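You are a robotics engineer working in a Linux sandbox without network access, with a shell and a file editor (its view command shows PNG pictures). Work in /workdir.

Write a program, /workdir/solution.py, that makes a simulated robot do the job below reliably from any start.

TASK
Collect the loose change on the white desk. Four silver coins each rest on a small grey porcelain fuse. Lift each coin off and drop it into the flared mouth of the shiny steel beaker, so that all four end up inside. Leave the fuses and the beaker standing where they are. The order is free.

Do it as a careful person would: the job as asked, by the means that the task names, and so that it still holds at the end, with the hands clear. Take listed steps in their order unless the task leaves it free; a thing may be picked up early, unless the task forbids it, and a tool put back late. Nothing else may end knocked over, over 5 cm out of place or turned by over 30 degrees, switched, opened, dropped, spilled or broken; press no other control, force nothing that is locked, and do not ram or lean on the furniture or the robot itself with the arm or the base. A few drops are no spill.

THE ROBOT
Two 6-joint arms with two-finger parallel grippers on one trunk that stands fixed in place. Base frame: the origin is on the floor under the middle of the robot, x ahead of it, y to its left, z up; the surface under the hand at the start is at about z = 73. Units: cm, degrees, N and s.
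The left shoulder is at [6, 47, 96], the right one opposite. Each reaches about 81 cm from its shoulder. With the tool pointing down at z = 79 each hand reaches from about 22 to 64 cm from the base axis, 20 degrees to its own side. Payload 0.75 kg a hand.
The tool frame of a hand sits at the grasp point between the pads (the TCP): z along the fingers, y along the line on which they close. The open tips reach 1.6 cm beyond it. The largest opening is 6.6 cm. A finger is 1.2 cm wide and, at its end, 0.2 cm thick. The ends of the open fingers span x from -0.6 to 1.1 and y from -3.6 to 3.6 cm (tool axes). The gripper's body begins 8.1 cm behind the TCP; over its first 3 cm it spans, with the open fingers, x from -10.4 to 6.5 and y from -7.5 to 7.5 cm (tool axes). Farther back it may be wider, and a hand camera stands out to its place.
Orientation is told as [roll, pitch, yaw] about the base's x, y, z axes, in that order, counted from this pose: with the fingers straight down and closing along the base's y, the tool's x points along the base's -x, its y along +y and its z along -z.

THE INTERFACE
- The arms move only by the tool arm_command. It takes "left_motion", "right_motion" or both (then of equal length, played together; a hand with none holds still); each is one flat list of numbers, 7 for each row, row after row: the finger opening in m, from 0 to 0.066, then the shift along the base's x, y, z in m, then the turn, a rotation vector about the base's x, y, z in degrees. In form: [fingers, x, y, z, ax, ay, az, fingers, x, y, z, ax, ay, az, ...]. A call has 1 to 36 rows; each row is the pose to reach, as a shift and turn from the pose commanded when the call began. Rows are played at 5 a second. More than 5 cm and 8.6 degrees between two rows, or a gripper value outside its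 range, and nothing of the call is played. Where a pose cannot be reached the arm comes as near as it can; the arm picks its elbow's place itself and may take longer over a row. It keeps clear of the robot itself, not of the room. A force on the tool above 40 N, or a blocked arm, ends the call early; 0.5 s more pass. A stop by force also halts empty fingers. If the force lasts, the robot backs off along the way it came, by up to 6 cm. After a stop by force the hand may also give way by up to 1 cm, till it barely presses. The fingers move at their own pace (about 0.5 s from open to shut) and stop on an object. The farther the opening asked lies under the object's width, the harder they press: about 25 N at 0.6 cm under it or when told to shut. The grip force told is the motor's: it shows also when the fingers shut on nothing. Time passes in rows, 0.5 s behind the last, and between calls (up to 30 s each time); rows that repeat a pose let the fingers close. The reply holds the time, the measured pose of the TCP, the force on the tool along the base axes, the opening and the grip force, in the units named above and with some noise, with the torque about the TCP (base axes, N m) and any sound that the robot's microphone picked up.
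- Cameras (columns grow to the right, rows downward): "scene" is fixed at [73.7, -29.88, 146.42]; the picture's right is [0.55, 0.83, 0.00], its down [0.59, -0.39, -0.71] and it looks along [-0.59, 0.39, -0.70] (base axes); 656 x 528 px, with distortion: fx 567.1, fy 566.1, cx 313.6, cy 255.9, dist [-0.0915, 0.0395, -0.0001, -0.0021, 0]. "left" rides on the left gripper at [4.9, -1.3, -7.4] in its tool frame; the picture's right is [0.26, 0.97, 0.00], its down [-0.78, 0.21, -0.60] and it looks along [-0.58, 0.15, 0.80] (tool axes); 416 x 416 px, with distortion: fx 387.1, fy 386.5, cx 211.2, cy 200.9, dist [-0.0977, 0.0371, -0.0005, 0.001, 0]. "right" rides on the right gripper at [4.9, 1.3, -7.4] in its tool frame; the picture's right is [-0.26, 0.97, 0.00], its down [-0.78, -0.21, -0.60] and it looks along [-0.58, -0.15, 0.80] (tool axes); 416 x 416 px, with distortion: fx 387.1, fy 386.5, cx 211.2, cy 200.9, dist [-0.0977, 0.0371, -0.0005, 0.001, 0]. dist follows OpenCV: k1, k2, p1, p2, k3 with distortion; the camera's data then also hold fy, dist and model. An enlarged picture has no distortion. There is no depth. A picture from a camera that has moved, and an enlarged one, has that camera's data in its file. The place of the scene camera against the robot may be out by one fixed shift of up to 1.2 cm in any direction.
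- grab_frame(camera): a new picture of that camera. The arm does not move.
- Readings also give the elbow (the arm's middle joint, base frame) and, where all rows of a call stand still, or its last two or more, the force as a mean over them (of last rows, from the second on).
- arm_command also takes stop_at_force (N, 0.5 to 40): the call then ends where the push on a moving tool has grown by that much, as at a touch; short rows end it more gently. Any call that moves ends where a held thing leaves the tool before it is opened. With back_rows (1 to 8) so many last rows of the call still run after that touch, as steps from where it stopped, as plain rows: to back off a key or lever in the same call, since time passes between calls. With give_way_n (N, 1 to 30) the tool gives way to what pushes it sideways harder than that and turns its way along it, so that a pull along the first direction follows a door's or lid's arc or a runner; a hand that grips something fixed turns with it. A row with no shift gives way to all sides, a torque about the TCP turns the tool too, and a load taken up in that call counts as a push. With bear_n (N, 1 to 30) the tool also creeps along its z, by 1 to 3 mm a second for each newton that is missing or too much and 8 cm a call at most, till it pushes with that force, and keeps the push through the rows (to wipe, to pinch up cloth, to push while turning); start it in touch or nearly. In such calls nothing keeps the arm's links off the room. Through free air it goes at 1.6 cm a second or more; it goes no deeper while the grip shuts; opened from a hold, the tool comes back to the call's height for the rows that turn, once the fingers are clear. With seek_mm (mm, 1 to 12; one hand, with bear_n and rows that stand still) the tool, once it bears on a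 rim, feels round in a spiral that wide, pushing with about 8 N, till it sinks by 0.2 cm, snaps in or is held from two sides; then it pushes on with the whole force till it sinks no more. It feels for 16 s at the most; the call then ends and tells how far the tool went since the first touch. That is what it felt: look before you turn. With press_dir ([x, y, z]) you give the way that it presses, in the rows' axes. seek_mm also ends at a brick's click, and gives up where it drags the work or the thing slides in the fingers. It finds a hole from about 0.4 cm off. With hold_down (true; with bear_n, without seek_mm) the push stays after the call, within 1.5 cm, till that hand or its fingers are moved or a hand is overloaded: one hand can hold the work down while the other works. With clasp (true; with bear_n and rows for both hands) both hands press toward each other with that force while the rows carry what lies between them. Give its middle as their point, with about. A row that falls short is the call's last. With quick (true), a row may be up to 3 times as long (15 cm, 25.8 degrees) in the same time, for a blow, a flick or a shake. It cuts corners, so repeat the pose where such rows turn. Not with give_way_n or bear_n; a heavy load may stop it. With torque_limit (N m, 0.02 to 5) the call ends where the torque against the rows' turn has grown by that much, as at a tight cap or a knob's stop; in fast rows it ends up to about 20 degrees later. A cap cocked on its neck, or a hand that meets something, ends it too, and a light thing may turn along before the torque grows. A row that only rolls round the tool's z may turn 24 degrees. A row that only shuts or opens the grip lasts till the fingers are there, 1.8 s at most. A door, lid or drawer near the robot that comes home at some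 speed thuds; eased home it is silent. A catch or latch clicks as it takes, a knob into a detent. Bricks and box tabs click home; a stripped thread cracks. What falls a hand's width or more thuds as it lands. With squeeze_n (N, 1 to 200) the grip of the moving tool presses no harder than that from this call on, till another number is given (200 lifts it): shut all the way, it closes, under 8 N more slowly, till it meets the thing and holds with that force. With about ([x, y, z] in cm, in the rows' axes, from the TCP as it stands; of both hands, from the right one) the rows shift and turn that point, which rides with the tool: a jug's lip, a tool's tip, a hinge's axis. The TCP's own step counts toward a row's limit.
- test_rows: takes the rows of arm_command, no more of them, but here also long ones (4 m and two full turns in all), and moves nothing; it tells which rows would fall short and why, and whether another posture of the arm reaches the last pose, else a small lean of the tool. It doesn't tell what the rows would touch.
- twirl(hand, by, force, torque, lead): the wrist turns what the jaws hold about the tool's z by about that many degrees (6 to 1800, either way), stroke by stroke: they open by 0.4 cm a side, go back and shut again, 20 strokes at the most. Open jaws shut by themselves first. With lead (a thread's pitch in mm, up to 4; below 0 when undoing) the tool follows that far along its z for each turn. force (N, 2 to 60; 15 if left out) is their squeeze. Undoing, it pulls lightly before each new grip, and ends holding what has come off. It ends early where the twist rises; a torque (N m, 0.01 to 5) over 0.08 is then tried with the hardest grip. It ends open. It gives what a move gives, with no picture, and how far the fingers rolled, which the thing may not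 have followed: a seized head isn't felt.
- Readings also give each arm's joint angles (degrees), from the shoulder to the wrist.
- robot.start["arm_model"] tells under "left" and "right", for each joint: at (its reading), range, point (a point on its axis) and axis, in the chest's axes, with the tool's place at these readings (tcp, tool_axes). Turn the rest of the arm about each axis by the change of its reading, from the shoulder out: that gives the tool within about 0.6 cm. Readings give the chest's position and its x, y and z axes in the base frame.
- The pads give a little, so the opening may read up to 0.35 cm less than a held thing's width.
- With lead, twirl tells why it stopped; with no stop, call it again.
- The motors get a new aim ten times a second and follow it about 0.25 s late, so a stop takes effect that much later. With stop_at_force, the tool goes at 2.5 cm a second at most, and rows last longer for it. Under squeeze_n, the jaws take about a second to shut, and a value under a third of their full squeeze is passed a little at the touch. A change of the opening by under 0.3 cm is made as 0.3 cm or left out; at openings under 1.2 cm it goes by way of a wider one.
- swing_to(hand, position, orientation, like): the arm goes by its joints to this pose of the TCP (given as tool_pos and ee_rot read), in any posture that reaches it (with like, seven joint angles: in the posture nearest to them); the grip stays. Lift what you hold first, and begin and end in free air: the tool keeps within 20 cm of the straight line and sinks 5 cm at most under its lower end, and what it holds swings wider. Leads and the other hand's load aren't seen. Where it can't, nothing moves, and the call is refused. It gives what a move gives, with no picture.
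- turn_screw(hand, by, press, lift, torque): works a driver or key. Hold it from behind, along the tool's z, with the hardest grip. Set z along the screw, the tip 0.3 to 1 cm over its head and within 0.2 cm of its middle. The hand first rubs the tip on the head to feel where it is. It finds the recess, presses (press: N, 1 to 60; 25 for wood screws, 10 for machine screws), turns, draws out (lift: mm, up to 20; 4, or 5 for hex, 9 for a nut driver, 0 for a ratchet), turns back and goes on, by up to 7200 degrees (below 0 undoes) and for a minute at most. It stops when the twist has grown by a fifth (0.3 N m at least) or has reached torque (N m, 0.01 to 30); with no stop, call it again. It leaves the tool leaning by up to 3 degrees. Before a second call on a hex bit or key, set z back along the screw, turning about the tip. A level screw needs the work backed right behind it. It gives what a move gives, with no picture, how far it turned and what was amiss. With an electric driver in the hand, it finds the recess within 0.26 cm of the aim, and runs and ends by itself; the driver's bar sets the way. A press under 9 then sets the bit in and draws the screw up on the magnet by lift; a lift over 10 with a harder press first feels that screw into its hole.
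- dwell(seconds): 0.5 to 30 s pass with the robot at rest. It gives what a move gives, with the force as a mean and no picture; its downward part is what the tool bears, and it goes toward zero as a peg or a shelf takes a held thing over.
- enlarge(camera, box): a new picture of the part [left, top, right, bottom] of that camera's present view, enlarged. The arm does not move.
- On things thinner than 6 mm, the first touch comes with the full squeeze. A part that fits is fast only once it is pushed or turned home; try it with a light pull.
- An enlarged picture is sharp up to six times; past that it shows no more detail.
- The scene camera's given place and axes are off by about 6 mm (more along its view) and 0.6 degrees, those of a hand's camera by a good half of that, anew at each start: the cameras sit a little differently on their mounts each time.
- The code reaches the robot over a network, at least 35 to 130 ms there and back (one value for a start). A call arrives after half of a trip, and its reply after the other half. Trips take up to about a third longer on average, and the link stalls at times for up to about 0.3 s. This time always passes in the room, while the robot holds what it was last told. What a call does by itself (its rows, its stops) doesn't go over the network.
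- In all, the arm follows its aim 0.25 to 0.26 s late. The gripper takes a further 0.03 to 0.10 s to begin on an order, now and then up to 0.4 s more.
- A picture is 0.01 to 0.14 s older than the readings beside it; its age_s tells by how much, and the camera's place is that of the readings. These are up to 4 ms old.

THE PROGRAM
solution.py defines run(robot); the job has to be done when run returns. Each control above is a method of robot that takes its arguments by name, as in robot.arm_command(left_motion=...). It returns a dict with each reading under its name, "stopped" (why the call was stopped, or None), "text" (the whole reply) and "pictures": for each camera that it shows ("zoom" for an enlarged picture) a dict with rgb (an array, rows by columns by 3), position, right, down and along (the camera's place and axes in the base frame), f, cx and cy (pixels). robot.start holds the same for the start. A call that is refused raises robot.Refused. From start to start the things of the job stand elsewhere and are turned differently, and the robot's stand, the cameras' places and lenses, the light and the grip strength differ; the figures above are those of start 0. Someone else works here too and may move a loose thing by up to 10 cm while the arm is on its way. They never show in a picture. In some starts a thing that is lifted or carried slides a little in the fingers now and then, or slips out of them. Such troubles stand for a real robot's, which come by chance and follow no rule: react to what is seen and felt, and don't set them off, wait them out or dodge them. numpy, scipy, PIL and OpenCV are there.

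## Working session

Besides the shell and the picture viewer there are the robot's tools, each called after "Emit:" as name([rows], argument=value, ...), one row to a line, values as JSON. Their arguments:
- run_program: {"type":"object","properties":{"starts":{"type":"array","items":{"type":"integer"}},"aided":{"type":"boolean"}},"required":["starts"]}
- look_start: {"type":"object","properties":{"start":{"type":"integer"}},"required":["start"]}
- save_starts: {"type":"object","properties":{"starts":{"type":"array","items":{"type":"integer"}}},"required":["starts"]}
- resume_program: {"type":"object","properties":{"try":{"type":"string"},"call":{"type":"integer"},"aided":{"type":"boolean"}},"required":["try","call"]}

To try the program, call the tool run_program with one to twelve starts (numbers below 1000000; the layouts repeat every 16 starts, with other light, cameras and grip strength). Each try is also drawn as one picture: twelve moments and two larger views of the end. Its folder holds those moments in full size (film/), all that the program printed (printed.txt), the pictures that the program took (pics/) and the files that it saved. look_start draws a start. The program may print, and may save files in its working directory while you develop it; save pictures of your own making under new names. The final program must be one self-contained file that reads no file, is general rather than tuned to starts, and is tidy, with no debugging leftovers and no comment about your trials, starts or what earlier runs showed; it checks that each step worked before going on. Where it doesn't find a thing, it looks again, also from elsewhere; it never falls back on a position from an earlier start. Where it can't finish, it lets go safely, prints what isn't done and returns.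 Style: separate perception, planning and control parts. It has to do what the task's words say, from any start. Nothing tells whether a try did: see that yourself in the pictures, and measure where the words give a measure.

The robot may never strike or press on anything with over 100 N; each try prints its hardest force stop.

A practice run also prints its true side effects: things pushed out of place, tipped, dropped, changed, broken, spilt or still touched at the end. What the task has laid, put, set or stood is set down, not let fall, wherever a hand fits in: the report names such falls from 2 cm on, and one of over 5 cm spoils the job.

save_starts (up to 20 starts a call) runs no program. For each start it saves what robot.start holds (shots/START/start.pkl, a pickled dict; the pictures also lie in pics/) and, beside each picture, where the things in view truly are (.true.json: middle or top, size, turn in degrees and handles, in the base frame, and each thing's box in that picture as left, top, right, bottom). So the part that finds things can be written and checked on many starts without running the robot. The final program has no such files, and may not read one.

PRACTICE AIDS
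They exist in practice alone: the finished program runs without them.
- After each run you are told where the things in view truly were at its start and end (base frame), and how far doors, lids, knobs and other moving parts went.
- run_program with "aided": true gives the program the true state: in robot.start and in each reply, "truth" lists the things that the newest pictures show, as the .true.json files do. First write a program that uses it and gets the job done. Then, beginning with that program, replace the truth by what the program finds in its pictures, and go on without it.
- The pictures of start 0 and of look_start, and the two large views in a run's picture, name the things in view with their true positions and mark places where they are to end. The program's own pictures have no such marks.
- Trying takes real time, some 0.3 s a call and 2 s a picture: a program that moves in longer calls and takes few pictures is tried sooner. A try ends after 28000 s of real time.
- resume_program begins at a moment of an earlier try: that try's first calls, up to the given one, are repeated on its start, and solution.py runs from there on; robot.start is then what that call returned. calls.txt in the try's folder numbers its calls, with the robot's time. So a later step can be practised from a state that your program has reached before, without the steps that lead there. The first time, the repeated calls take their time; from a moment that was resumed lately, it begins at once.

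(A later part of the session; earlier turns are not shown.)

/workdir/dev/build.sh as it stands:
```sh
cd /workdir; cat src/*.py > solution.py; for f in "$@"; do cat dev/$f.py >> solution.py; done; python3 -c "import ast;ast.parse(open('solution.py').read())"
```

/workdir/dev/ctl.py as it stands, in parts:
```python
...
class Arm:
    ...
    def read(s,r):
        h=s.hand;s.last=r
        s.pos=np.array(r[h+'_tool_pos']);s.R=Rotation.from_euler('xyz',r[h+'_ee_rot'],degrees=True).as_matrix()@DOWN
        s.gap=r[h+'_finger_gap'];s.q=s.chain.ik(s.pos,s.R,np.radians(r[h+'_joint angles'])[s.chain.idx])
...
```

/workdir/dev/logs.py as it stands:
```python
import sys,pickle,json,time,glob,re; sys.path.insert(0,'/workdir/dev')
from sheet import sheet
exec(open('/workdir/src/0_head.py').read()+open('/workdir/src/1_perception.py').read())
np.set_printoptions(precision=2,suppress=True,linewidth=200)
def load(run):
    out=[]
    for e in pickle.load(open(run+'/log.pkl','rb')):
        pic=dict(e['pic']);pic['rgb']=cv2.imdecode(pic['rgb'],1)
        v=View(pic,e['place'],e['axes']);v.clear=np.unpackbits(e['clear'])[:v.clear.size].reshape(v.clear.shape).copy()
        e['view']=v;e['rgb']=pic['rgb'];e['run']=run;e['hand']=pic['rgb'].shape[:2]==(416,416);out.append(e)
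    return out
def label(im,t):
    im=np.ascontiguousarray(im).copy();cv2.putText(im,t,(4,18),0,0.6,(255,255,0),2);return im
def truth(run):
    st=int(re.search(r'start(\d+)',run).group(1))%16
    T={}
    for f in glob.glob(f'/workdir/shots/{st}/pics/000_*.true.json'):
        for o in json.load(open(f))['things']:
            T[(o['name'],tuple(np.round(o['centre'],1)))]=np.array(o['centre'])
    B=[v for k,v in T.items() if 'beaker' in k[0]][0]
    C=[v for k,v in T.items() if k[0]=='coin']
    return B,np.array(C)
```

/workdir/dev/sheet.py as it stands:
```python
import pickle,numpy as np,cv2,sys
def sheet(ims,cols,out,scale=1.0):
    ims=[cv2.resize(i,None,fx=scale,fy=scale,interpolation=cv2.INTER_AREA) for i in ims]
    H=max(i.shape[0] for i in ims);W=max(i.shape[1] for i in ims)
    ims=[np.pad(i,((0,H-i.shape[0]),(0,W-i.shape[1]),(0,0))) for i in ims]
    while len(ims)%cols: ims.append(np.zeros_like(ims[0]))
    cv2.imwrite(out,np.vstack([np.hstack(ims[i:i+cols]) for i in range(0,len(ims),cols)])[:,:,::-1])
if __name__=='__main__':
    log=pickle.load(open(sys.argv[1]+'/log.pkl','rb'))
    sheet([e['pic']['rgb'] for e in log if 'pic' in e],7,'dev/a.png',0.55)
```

Emit:
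run_program(starts=[15,33,37])

```text
start 15: the program ran to its end; ended at 258 s after 205 calls; force stops 0; side effects: none; picture: runs/009_start15/film.png
truly, at the start (base frame, cm): coin middle [44.0, -23.0, 77.4], turned -90.0 degrees; steel beaker middle [37.9, -0.9, 78.5], turned 163.0 degrees; coin middle [38.0, -15.0, 77.4], turned -90.0 degrees; coin middle [38.0, 9.0, 77.4], turned -90.0 degrees; coin middle [44.0, 17.0, 77.4], turned -90.0 degrees; porcelain fuse middle [38.0, 9.0, 75.1], turned -90.0 degrees; porcelain fuse middle [44.0, -23.0, 75.1], turned -90.0 degrees; porcelain fuse middle [38.0, -15.0, 75.1], turned -90.0 degrees; porcelain fuse middle [44.0, 17.0, 75.1], turned -90.0 degrees; computer mouse middle [54.0, -29.0, 74.9], turned -10.0 degrees; keyboard right key middle [54.2, -12.6, 74.3], slid to -0.0 (shut 0.0, open 0.3); keyboard fn key middle [53.4, 9.9, 74.3], slid to -0.0 (shut 0.0, open 0.3); keyboard ctrl key middle [53.3, 12.8, 74.3], slid to -0.0 (shut 0.0, open 0.3); keyboard alt key middle [53.6, 7.0, 74.3], slid to -0.0 (shut 0.0, open 0.3); keyboard down key middle [56.3, -12.5, 74.3], slid to -0.0 (shut 0.0, open 0.3); keyboard y key middle [55.6, 8.6, 74.3], slid to -0.0 (shut 0.0, open 0.3)
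truly, at the end (base frame, cm): steel beaker middle [37.9, -0.9, 78.5], turned 163.0 degrees; document folder middle [40.0, -54.8, 74.7], turned -88.0 degrees; document folder middle [40.0, -54.8, 74.0], turned -89.0 degrees; document folder middle [40.0, -54.8, 73.3], turned -91.0 degrees; sticky note pad middle [50.0, -55.0, 75.5], turned -65.0 degrees; porcelain fuse middle [44.0, -23.0, 75.1], turned -90.0 degrees; computer mouse middle [54.0, -29.0, 74.9], turned -10.0 degrees; porcelain fuse middle [44.0, 17.0, 75.1], turned -90.0 degrees; porcelain fuse middle [38.0, -15.0, 75.1], turned -90.0 degrees; highlighter middle [60.0, -36.5, 73.9], turned -85.0 degrees; lid middle [68.0, -38.5, 83.3], turned -90.0 degrees; pencil middle [69.9, -42.8, 81.9], turned 94.0 degrees; porcelain fuse middle [38.0, 9.0, 75.1], turned -90.0 degrees
truly, parts that move: keyboard right key slides from 0 (shut) to 3 (open) mm: -0 at the start, -0 to -0 on the way, -0 at the end; keyboard fn key slides from 0 (shut) to 3 (open) mm: -0 at the start, -0 to -0 on the way, -0 at the end; keyboard ctrl key slides from 0 (shut) to 3 (open) mm: -0 at the start, -0 to -0 on the way, -0 at the end; keyboard alt key slides from 0 (shut) to 3 (open) mm: -0 at the start, -0 to -0 on the way, -0 at the end; keyboard down key slides from 0 (shut) to 3 (open) mm: -0 at the start, -0 to -0 on the way, -0 at the end; keyboard y key slides from 0 (shut) to 3 (open) mm: -0 at the start, -0 to -0 on the way, -0 at the end; keyboard shift key slides from 0 (shut) to 3 (open) mm: -0 at the start, -0 to -0 on the way, -0 at the end; stapler arm turns from 0 (shut) to 9 (open) degrees: -0 at the start, -0 to -0 on the way, -0 at the end
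Trying anew: FAULT dropped at [ 41.9 -14.3  88.6].
FAULT mouth [44.78  5.58 84.  ]
Trying anew: no coin shows near [42. 16. 72.].
Trying anew: FAULT dropped at [43.1 14.1 88.6].
Trying anew: no coin shows near [44. 17. 73.].
Trying anew: no coin shows near [43. 16. 71.].
Done: the coins are in the beaker.

start 33: the program ran to its end; ended at 589 s after 542 calls; force stops 5, the hardest at 45 N; side effects: none; picture: runs/009_start33/film.png
truly, at the start (base frame, cm): coin middle [44.0, -23.0, 77.4], turned -90.0 degrees; steel beaker middle [31.2, -5.2, 78.5], turned -54.0 degrees; coin middle [38.0, -15.0, 77.4], turned -90.0 degrees; coin middle [38.0, 9.0, 77.4], turned -90.0 degrees; coin middle [44.0, 17.0, 77.4], turned -90.0 degrees; porcelain fuse middle [38.0, 9.0, 75.1], turned -90.0 degrees; porcelain fuse middle [38.0, -15.0, 75.1], turned -90.0 degrees; porcelain fuse middle [44.0, 17.0, 75.1], turned -90.0 degrees; porcelain fuse middle [44.0, -23.0, 75.1], turned -90.0 degrees; keyboard fn key middle [53.5, 9.9, 74.3], slid to -0.0 (shut 0.0, open 0.3); keyboard alt key middle [53.6, 7.0, 74.3], slid to -0.0 (shut 0.0, open 0.3); keyboard ctrl key middle [53.4, 12.8, 74.3], slid to -0.0 (shut 0.0, open 0.3); keyboard space key middle [53.8, -0.6, 74.3], slid to -0.0 (shut 0.0, open 0.3); keyboard y key middle [55.6, 8.5, 74.3], slid to -0.0 (shut 0.0, open 0.3); keyboard x key middle [55.7, 6.6, 74.3], slid to -0.0 (shut 0.0, open 0.3); keyboard shift key middle [55.5, 11.9, 74.3], slid to -0.0 (shut 0.0, open 0.3)
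truly, at the end (base frame, cm): coin middle [34.7, -9.6, 73.1], turned -98.0 degrees; steel beaker middle [31.2, -5.2, 78.5], turned -54.0 degrees; coin middle [34.7, 10.5, 73.1], turned -124.0 degrees; document folder middle [40.0, -54.8, 74.7], turned -88.0 degrees; document folder middle [40.0, -54.8, 74.0], turned -90.0 degrees; document folder middle [40.0, -54.8, 73.3], turned -91.0 degrees; stapler arm middle [54.1, 41.9, 77.1], turned to -0.0 degrees (shut 0.0, open 9.0); sticky note pad middle [50.0, -55.0, 75.5], turned -65.0 degrees; porcelain fuse middle [44.0, -23.0, 75.1], turned -90.0 degrees; stapler middle [54.0, 42.0, 74.6], turned -30.0 degrees; computer mouse middle [54.0, -29.0, 74.9], turned -10.0 degrees; porcelain fuse middle [38.0, -15.0, 75.1], turned -90.0 degrees; porcelain fuse middle [44.0, 17.0, 75.1], turned -90.0 degrees; headset middle [59.9, 54.8, 75.9], turned -82.0 degrees; ballpoint pen middle [56.0, 31.0, 73.5], turned -10.0 degrees; highlighter middle [60.0, -36.5, 73.9], turned -85.0 degrees
truly, parts that move: keyboard fn key slides from 0 (shut) to 3 (open) mm: -0 at the start, -0 to -0 on the way, -0 at the end; keyboard alt key slides from 0 (shut) to 3 (open) mm: -0 at the start, -0 to -0 on the way, -0 at the end; keyboard ctrl key slides from 0 (shut) to 3 (open) mm: -0 at the start, -0 to -0 on the way, -0 at the end; keyboard space key slides from 0 (shut) to 3 (open) mm: -0 at the start, -0 to -0 on the way, -0 at the end; keyboard y key slides from 0 (shut) to 3 (open) mm: -0 at the start, -0 to -0 on the way, -0 at the end; keyboard x key slides from 0 (shut) to 3 (open) mm: -0 at the start, -0 to -0 on the way, -0 at the end; keyboard shift key slides from 0 (shut) to 3 (open) mm: -0 at the start, -0 to -0 on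 the way, -0 at the end; stapler arm turns from 0 (shut) to 9 (open) degrees: -0 at the start, -0 to -0 on the way, -0 at the end
Trying anew: FAULT dropped at [ 36.7 -12.8  88.6].
FAULT mouth [27.3   0.71 84.  ]
Trying anew: FAULT dropped at [38.9  7.1 88.6].
Trying anew: the right arm stopped: stopped in row 3 (right hand): the force on the tool passed its limit at 45 N (the readings are from after the stop); the commanded pose is now the measured one.
Trying anew: the right arm stopped: stopped in row 3 (right hand): the force on the tool passed its limit at 40 N (the readings are from after the stop); the commanded pose is now the measured one.
Trying anew: the right arm stopped: stopped in row 3 (right hand): the force on the tool passed its limit at 44 N (the readings are from after the stop); the commanded pose is now the measured one.
Trying anew: the right arm stopped: stopped in row 3 (right hand): the force on the tool passed its limit at 40 N (the readings are from after the stop); the commanded pose is now the measured one.
Trying anew: no coin shows near [47. 16. 78.].
Trying anew: the right arm stopped: stopped in row 4 (right hand): the force on the tool passed its limit at 41 N (the readings are from after the stop); the commanded pose is now the measured one.
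Trying anew: no coin shows near [33.  8. 78.].
Trying anew: the fingers did not close on the coin.
Trying anew: no coin shows near [45. 16. 76.].
Trying anew: no coin shows near [32. 14. 79.].
Trying anew: no coin shows near [33.  8. 78.].
Trying anew: the fingers did not close on the coin.
Not done: 2 of the coins did not get to the beaker.

start 37: the program ran to its end; ended at 315 s after 273 calls; force stops 0; side effects: none; picture: runs/009_start37/film.png
truly, at the start (base frame, cm): coin middle [39.0, -18.0, 77.4], turned -90.0 degrees; steel beaker middle [30.6, 2.9, 78.5], turned -49.0 degrees; coin middle [33.0, -10.0, 77.4], turned -90.0 degrees; coin middle [33.0, 14.0, 77.4], turned -90.0 degrees; coin middle [39.0, 22.0, 77.4], turned -90.0 degrees; porcelain fuse middle [33.0, -10.0, 75.1], turned -90.0 degrees; porcelain fuse middle [39.0, -18.0, 75.1], turned -90.0 degrees; porcelain fuse middle [33.0, 14.0, 75.1], turned -90.0 degrees; porcelain fuse middle [39.0, 22.0, 75.1], turned -90.0 degrees; keyboard right key middle [49.2, -7.6, 74.3], slid to -0.0 (shut 0.0, open 0.3); computer mouse middle [49.0, -24.0, 74.9], turned -10.0 degrees; keyboard left key middle [49.1, -3.8, 74.3], slid to -0.0 (shut 0.0, open 0.3); keyboard down key middle [51.3, -7.5, 74.3], slid to -0.0 (shut 0.0, open 0.3); keyboard fn key middle [48.4, 14.9, 74.3], slid to -0.0 (shut 0.0, open 0.3); keyboard alt key middle [48.6, 12.0, 74.3], slid to -0.0 (shut 0.0, open 0.3); keyboard ctrl key middle [48.3, 17.8, 74.3], slid to -0.0 (shut 0.0, open 0.3)
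truly, at the end (base frame, cm): coin middle [30.3, 2.1, 73.9], turned -41.0 degrees; steel beaker middle [30.6, 3.0, 78.5], turned -49.0 degrees; coin middle [30.6, 3.2, 73.7], turned -84.0 degrees; coin middle [34.3, 11.5, 73.1], turned -89.0 degrees; document folder middle [35.0, -49.8, 74.7], turned -88.0 degrees; document folder middle [35.0, -49.8, 74.0], turned -89.0 degrees; document folder middle [35.0, -49.8, 73.3], turned -91.0 degrees; sticky note pad middle [45.0, -50.0, 75.5], turned -65.0 degrees; porcelain fuse middle [39.0, 22.0, 75.1], turned -90.0 degrees; porcelain fuse middle [39.0, -18.0, 75.1], turned -90.0 degrees; computer mouse middle [49.0, -24.0, 74.9], turned -10.0 degrees; lid middle [63.0, -33.5, 83.3], turned -90.0 degrees; highlighter middle [55.0, -31.5, 73.9], turned -85.0 degrees; pencil middle [64.9, -37.8, 81.9], turned 94.0 degrees; porcelain fuse middle [33.0, 14.0, 75.1], turned -90.0 degrees; highlighter middle [65.0, -41.3, 79.1], turned -90.0 degrees
truly, parts that move: keyboard right key slides from 0 (shut) to 3 (open) mm: -0 at the start, -0 to -0 on the way, -0 at the end; keyboard left key slides from 0 (shut) to 3 (open) mm: -0 at the start, -0 to -0 on the way, -0 at the end; keyboard down key slides from 0 (shut) to 3 (open) mm: -0 at the start, -0 to -0 on the way, -0 at the end; keyboard fn key slides from 0 (shut) to 3 (open) mm: -0 at the start, -0 to -0 on the way, -0 at the end; keyboard alt key slides from 0 (shut) to 3 (open) mm: -0 at the start, -0 to -0 on the way, -0 at the end; keyboard ctrl key slides from 0 (shut) to 3 (open) mm: -0 at the start, -0 to -0 on the way, -0 at the end; keyboard y key slides from 0 (shut) to 3 (open) mm: -0 at the start, -0 to -0 on the way, -0 at the end; keyboard shift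 key slides from 0 (shut) to 3 (open) mm: -0 at the start, -0 to -0 on the way, -0 at the end
Trying anew: FAULT dropped at [ 37.4 -12.9  88.6].
FAULT mouth [38.39  5.95 84.  ]
Trying anew: FAULT dropped at [34.5 11.5 88.6].
Trying anew: no coin shows near [34. 12. 73.].
Trying anew: no arm can take the coin at [36. 12. 72.] to the beaker.
Trying anew: no coin shows near [33. 12. 74.].
Trying anew: no coin shows near [34. 12. 73.].
Trying anew: no coin shows near [33. 12. 74.].
Not done: 1 of the coins did not get to the beaker.
```

```bash
cd /workdir; sed -i 's/stopped in row.*limit at/STOP/; s/(the readings.*//' runs/009*/trace.txt; grep -v 'find_coins $' runs/009_start33/trace.txt | cut -c1-150 | grep -B7 -A1 '>> Trying anew: the right' | head -42; echo ......; grep -v 'find_coins $' runs/009_start33/trace.txt | cut -c1-150 | grep -B24 'did not close' | head -26;  echo ......; grep -v 'find_coins $' runs/009_start15/trace.txt | cut -c1-150 | grep -B12 -A1 'o=0.0 \[[^]]*, 74\.[0-9]*\]' | head -32
```

```text
110 t=147.4 r 3 o=5.0 [35.29, -9.65, 75.38] [1.4, -30.3, 127.9] gap 4.97 grip 0.1 F [8.1, 4.2, 17.4] 
111 grab_frame {'camera': 'right'}
    find_coins [35.1  -9.79 73.67][-0.1 -4.1] q0.84
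112 t=149.5 r 6 o=5.0 [35.35, -9.69, 75.35] [0.7, -31.0, 128.2] gap 4.95 grip 0.1 F [4.5, 1.4, 33.6] 
113 grab_frame {'camera': 'right'}
    find_coins [35.15 -9.8  73.66][-0.  -4.4] q0.75
114 t=151.0 r 3 o=5.0 [35.3, -9.71, 75.37] [0.3, -31.5, 128.5] gap 5.03 grip 0.1 F [-2.4, -2.5, 1.3] STOP 45 N 
>> Trying anew: the right arm stopped: STOP 45 N 
115 t=153.4 r 9 o=5.0 [36.11, -8.98, 88.04] [0.4, -31.7, 127.8] gap 5.05 grip 0.0 F [-2.1, -0.8, -8.9]  stops so far: 1, the hardest at 45 N
--
136 t=179.2 r 3 o=5.0 [35.14, -9.81, 75.43] [2.2, -30.9, 128.3] gap 4.8 grip 0.0 F [-5.2, -6.3, 23.0]  stops so far: 1, the hardest at 45 N
137 grab_frame {'camera': 'right'}
    find_coins [35.11 -9.8  73.71][-0.3 -3.7] q0.81
138 t=180.7 r 3 o=5.0 [35.2, -9.82, 75.42] [1.8, -31.2, 128.5] gap 4.8 grip 0.0 F [-9.5, -10.6, 27.0]  stops so far: 1, the hardest at 45 N
139 grab_frame {'camera': 'right'}
    find_coins [35.16 -9.78 73.7 ][-0.2 -4.1] q0.72
140 t=182.0 r 3 o=5.0 [35.11, -9.9, 75.46] [2.1, -31.3, 128.7] gap 4.97 grip 0.2 F [-2.5, -2.6, 2.1] STOP 40 N 
>> Trying anew: the right arm stopped: STOP 40 N 
141 t=184.4 r 9 o=5.0 [36.32, -8.9, 87.99] [2.3, -31.5, 127.7] gap 5.05 grip 0.1 F [-2.2, 0.2, -9.7]  stops so far: 2, the hardest at 45 N
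--
162 t=212.0 r 6 o=5.0 [35.41, -9.87, 75.33] [0.3, -31.3, 128.1] gap 4.95 grip 0.0 F [10.8, 3.9, 30.4]  stops so far: 2, the hardest at 45 N
163 grab_frame {'camera': 'right'}
    find_coins [35.16 -9.73 73.67][-1.  -1.5] q0.64
164 t=213.5 r 3 o=5.0 [35.41, -9.87, 75.33] [0.2, -31.2, 128.1] gap 4.95 grip 0.1 F [13.0, 1.6, 34.0]  stops so far: 2, the hardest at 45 N
165 grab_frame {'camera': 'right'}
    find_coins [35.17 -9.78 73.68][-1.1 -2.6] q0.70
166 t=215.0 r 3 o=5.0 [35.38, -9.86, 75.36] [0.1, -31.2, 128.1] gap 5.03 grip 0.1 F [-4.6, -3.1, 0.6] STOP 44 N 
>> Trying anew: the right arm stopped: STOP 44 N 
167 t=217.4 r 9 o=5.0 [37.15, -8.51, 87.98] [0.6, -30.9, 126.9] gap 5.05 grip 0.1 F [-1.1, -1.4, -9.5]  stops so far: 3, the hardest at 45 N
--
182 t=236.3 r 8 o=5.0 [33.77, -11.03, 78.92] [4.1, -30.4, 112.0] gap 5.05 grip 0.1 F [4.6, 1.2, 4.9]  stops so far: 3, the hardest at 45 N
183 grab_frame {'camera': 'right'}
    find_coins [35.3  -9.87 73.77][-0.8 -2.8] q0.94
184 t=238.8 r 8 o=5.0 [34.87, -10.42, 75.36] [1.6, -31.4, 112.9] gap 4.88 grip 0.0 F [-13.7, -14.4, 18.1]  stops so far: 3, the hardest at 45 N
185 grab_frame {'camera': 'right'}
    find_coins [ 35.31 -10.05  73.69][-0.3 -1. ] q0.78
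186 t=240.1 r 3 o=5.0 [34.89, -10.4, 75.38] [1.9, -31.6, 112.9] gap 4.92 grip 0.1 F [-1.3, -2.6, 3.1] STOP 40 N 
>> Trying anew: the right arm stopped: STOP 40 N 
187 t=242.6 r 9 o=5.0 [36.94, -8.7, 88.03] [1.9, -31.5, 112.3] gap 5.05 grip 0.1 F [-1.6, -0.5, -8.3]  stops so far: 4, the hardest at 45 N
--
210 grab_frame {'camera': 'right'}
    find_coins [35.32 -9.94 73.57][-0.4 -0.6] q0.92
......
    find_coins [33.62 -9.66 72.26][ 2.8 -1.9] q0.98
    find_coins [33.6  -9.68 72.3 ][ 2.9 -1.7] q0.98
    find_coins [33.59 -9.71 72.32][ 3.  -1.5] q0.97
317 t=372.3 r 11 o=6.6 [29.99, 1.58, 94.36] [1.9, -5.9, 62.9] gap 6.6 grip 0.0 F [-11.8, -22.0, -5.4]  stops so far: 5, the hardest at 45 N
318 grab_frame {'camera': 'right'}
    find_coins [32.73  8.34 77.31][9.9 6.3] q0.61
323 t=378.9 r 16 o=6.6 [30.28, -41.05, 103.72] [1.5, -3.5, 9.2] gap 6.6 grip 0.0 F [13.3, 5.3, 4.0]  stops so far: 5, the hardest at 45 N
324 t=382.3 l 14 o=6.6 [26.6, 10.22, 88.42] [-0.8, 2.1, -40.2] gap 6.6 grip 0.0 F [-7.7, 13.8, -0.3]  stops so far: 5, the hardest at 45 N
325 grab_frame {'camera': 'left'}
    find_coins [32.76 11.67 77.68][-3.   1.3] q0.62
326 grab_frame {'camera': 'scene'}
    find_mouth [31.59 -5.82 84.  ] q0.82
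327 t=384.8 l 5 o=5.0 [32.98, 11.51, 88.37] [-0.3, 2.6, -23.3] gap 5.0 grip 0.1 F [-11.8, 12.5, -1.2]  stops so far: 5, the hardest at 45 N
328 t=386.8 l 7 o=5.0 [32.83, 11.84, 81.26] [-0.2, 2.7, -23.0] gap 5.0 grip 0.2 F [1.4, -2.6, 6.0]  stops so far: 5, the hardest at 45 N
329 grab_frame {'camera': 'left'}
    find_coins [33.77 11.57 76.15][-1.9 -0.3] q0.78
330 t=389.1 l 8 o=5.0 [33.94, 11.17, 76.66] [-0.3, 2.8, -23.1] gap 5.0 grip 0.0 F [-9.0, 9.3, 5.0]  stops so far: 5, the hardest at 45 N
331 grab_frame {'camera': 'left'}
    find_coins [33.94 11.35 75.28][-0.9 -0.5] q0.84
332 t=390.5 l 3 o=5.0 [34.2, 11.3, 75.75] [-0.3, 2.9, -23.1] gap 5.0 grip 0.0 F [-9.4, 10.1, 3.6]  stops so far: 5, the hardest at 45 N
333 grab_frame {'camera': 'left'}
    find_coins [33.98 11.33 75.09][-0.8 -1.4] q0.66
334 t=394.7 l 6 o=0.0 [34.4, 11.22, 75.67] [-0.7, 2.4, -23.2] gap 0.0 grip 16.4 F [1.6, -2.4, 2.9]  stops so far: 5, the hardest at 45 N
335 t=396.1 l 3 o=5.0 [34.38, 11.2, 75.66] [-0.9, 2.5, -23.3] gap 4.95 grip 0.1 F [-2.5, 1.9, 2.6]  stops so far: 5, the hardest at 45 N
>> Trying anew: the fingers did not close on the coin.
--
......
    nudge [-0.15  0.05  0.03]
128 t=164.6 r 3 o=5.0 [43.97, -14.65, 74.58] [1.0, -0.5, 25.6] gap 5.05 grip 0.3 F [-1.4, -3.1, 0.1] 
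129 grab_frame {'camera': 'right'}
    find_coins [ 43.43 -14.78  73.21][ 0.  -0.2] q0.89
    nudge [-0.17  0.03  0.02]
130 t=165.9 r 3 o=5.0 [43.9, -14.61, 74.58] [1.2, -0.4, 25.4] gap 5.05 grip 0.3 F [-1.4, -2.3, 0.1] 
131 grab_frame {'camera': 'right'}
    find_coins [ 43.42 -14.81  73.2 ][ 0.1 -0.1] q0.91
    nudge [-0.11 -0.04  0.01]
132 t=167.3 r 3 o=5.0 [43.84, -14.55, 74.58] [1.4, -0.3, 25.2] gap 5.05 grip 0.2 F [8.0, 5.2, -1.0] 
133 grab_frame {'camera': 'right'}
    find_coins [ 43.42 -14.79  73.18][ 0.  -0.1] q0.91
134 t=170.3 r 6 o=0.0 [43.77, -14.55, 74.59] [1.6, -0.2, 24.9] gap 3.0 grip 16.4 F [4.8, 2.3, -0.3] 
135 t=172.1 r 6 o=0.0 [43.45, -14.65, 75.64] [1.4, 0.5, 24.6] gap 3.0 grip 16.1 F [15.8, 12.5, -8.7] 
--
145 t=190.8 l 13 o=6.6 [34.36, 15.56, 87.64] [-1.1, 0.2, -26.8] gap 6.59 grip 0.0 F [-10.5, 13.2, 0.0] 
146 grab_frame {'camera': 'left'}
    find_coins [42.7  13.85 73.35][0.3 0.2] q1.00
147 grab_frame {'camera': 'scene'}
    find_mouth [38.1  -1.23 84.  ] q0.77
148 t=195.8 l 18 o=5.0 [42.94, 14.18, 88.51] [-1.9, -1.9, 63.1] gap 5.0 grip 0.0 F [-16.2, 14.5, -2.2] 
149 t=198.4 l 10 o=5.0 [42.64, 14.48, 77.79] [-1.2, 0.0, 63.0] gap 5.0 grip 0.1 F [3.2, -4.3, 4.6] 
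150 grab_frame {'camera': 'left'}
    find_coins [42.77 13.87 73.26][1.9 0.6] q1.00
151 t=200.5 l 6 o=5.0 [43.03, 14.18, 74.65] [-0.9, 1.0, 63.0] gap 5.09 grip 2.7 F [-16.4, 13.9, 10.9] 
152 grab_frame {'camera': 'left'}
    find_coins [42.92 13.89 73.25][0.6 0.2] q1.00
153 t=204.2 l 6 o=0.0 [43.12, 14.09, 74.64] [-1.0, 1.1, 63.0] gap 3.02 grip 12.9 F [-12.9, 10.5, 8.4] 
154 t=206.3 l 7 o=0.0 [43.01, 14.23, 75.42] [-0.4, 0.8, 63.0] gap 3.0 grip 13.1 F [4.4, -3.4, -9.4] 
```

```bash
cd /workdir/dev; cat > t3.py <<'EOF'
from logs import *
ims=[]
for st in (15,33,37):
    L=load(f'/workdir/runs/009_start{st}')
    miss=[int(m) for m in re.findall(r'(\d+) grab_frame[^\n]*\n(?:    [^\n]*\n)*>> Trying anew: no coin',open(f'/workdir/runs/009_start{st}/trace.txt').read())]
    ims+=[label(e['rgb'],f"{st} {e['n']}") for e in L if e['n'] in miss][:4]
sheet(ims[:12],4,'/workdir/dev/a.png',0.9)
EOF
python3 t3.py
```

```text
(no output)
```

View /workdir/dev/a.png

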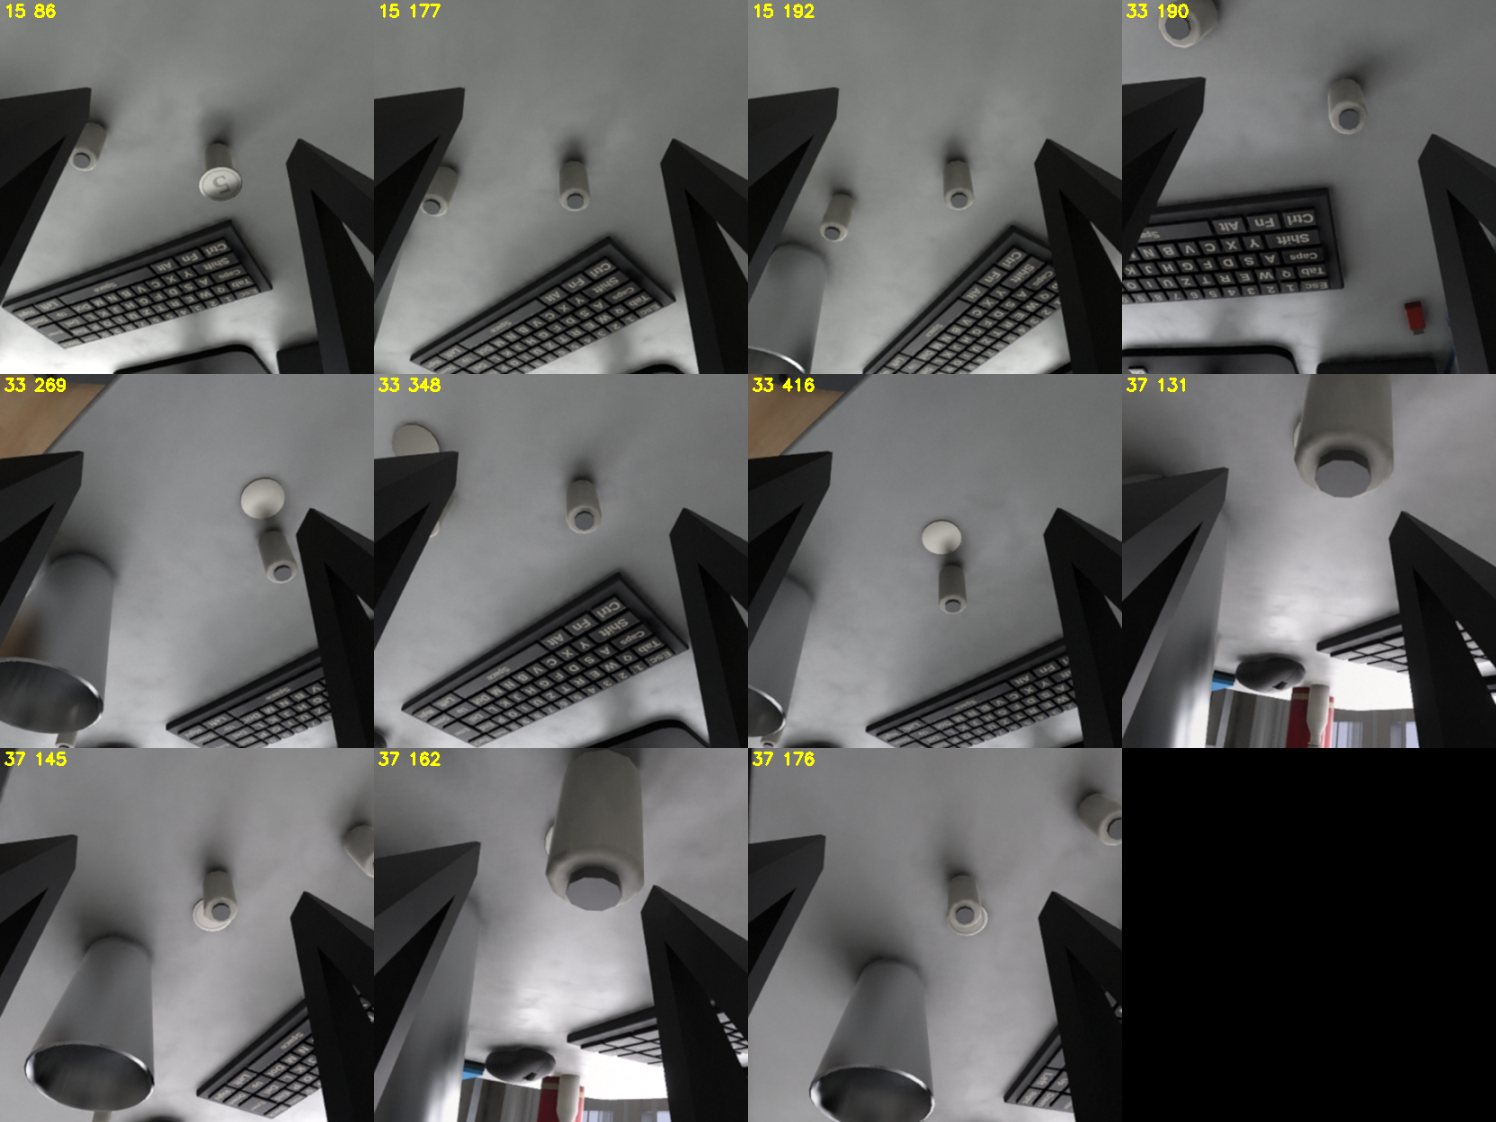

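```bash
cd /workdir; sh dev/build.sh hook
```

```text
(no output)
```

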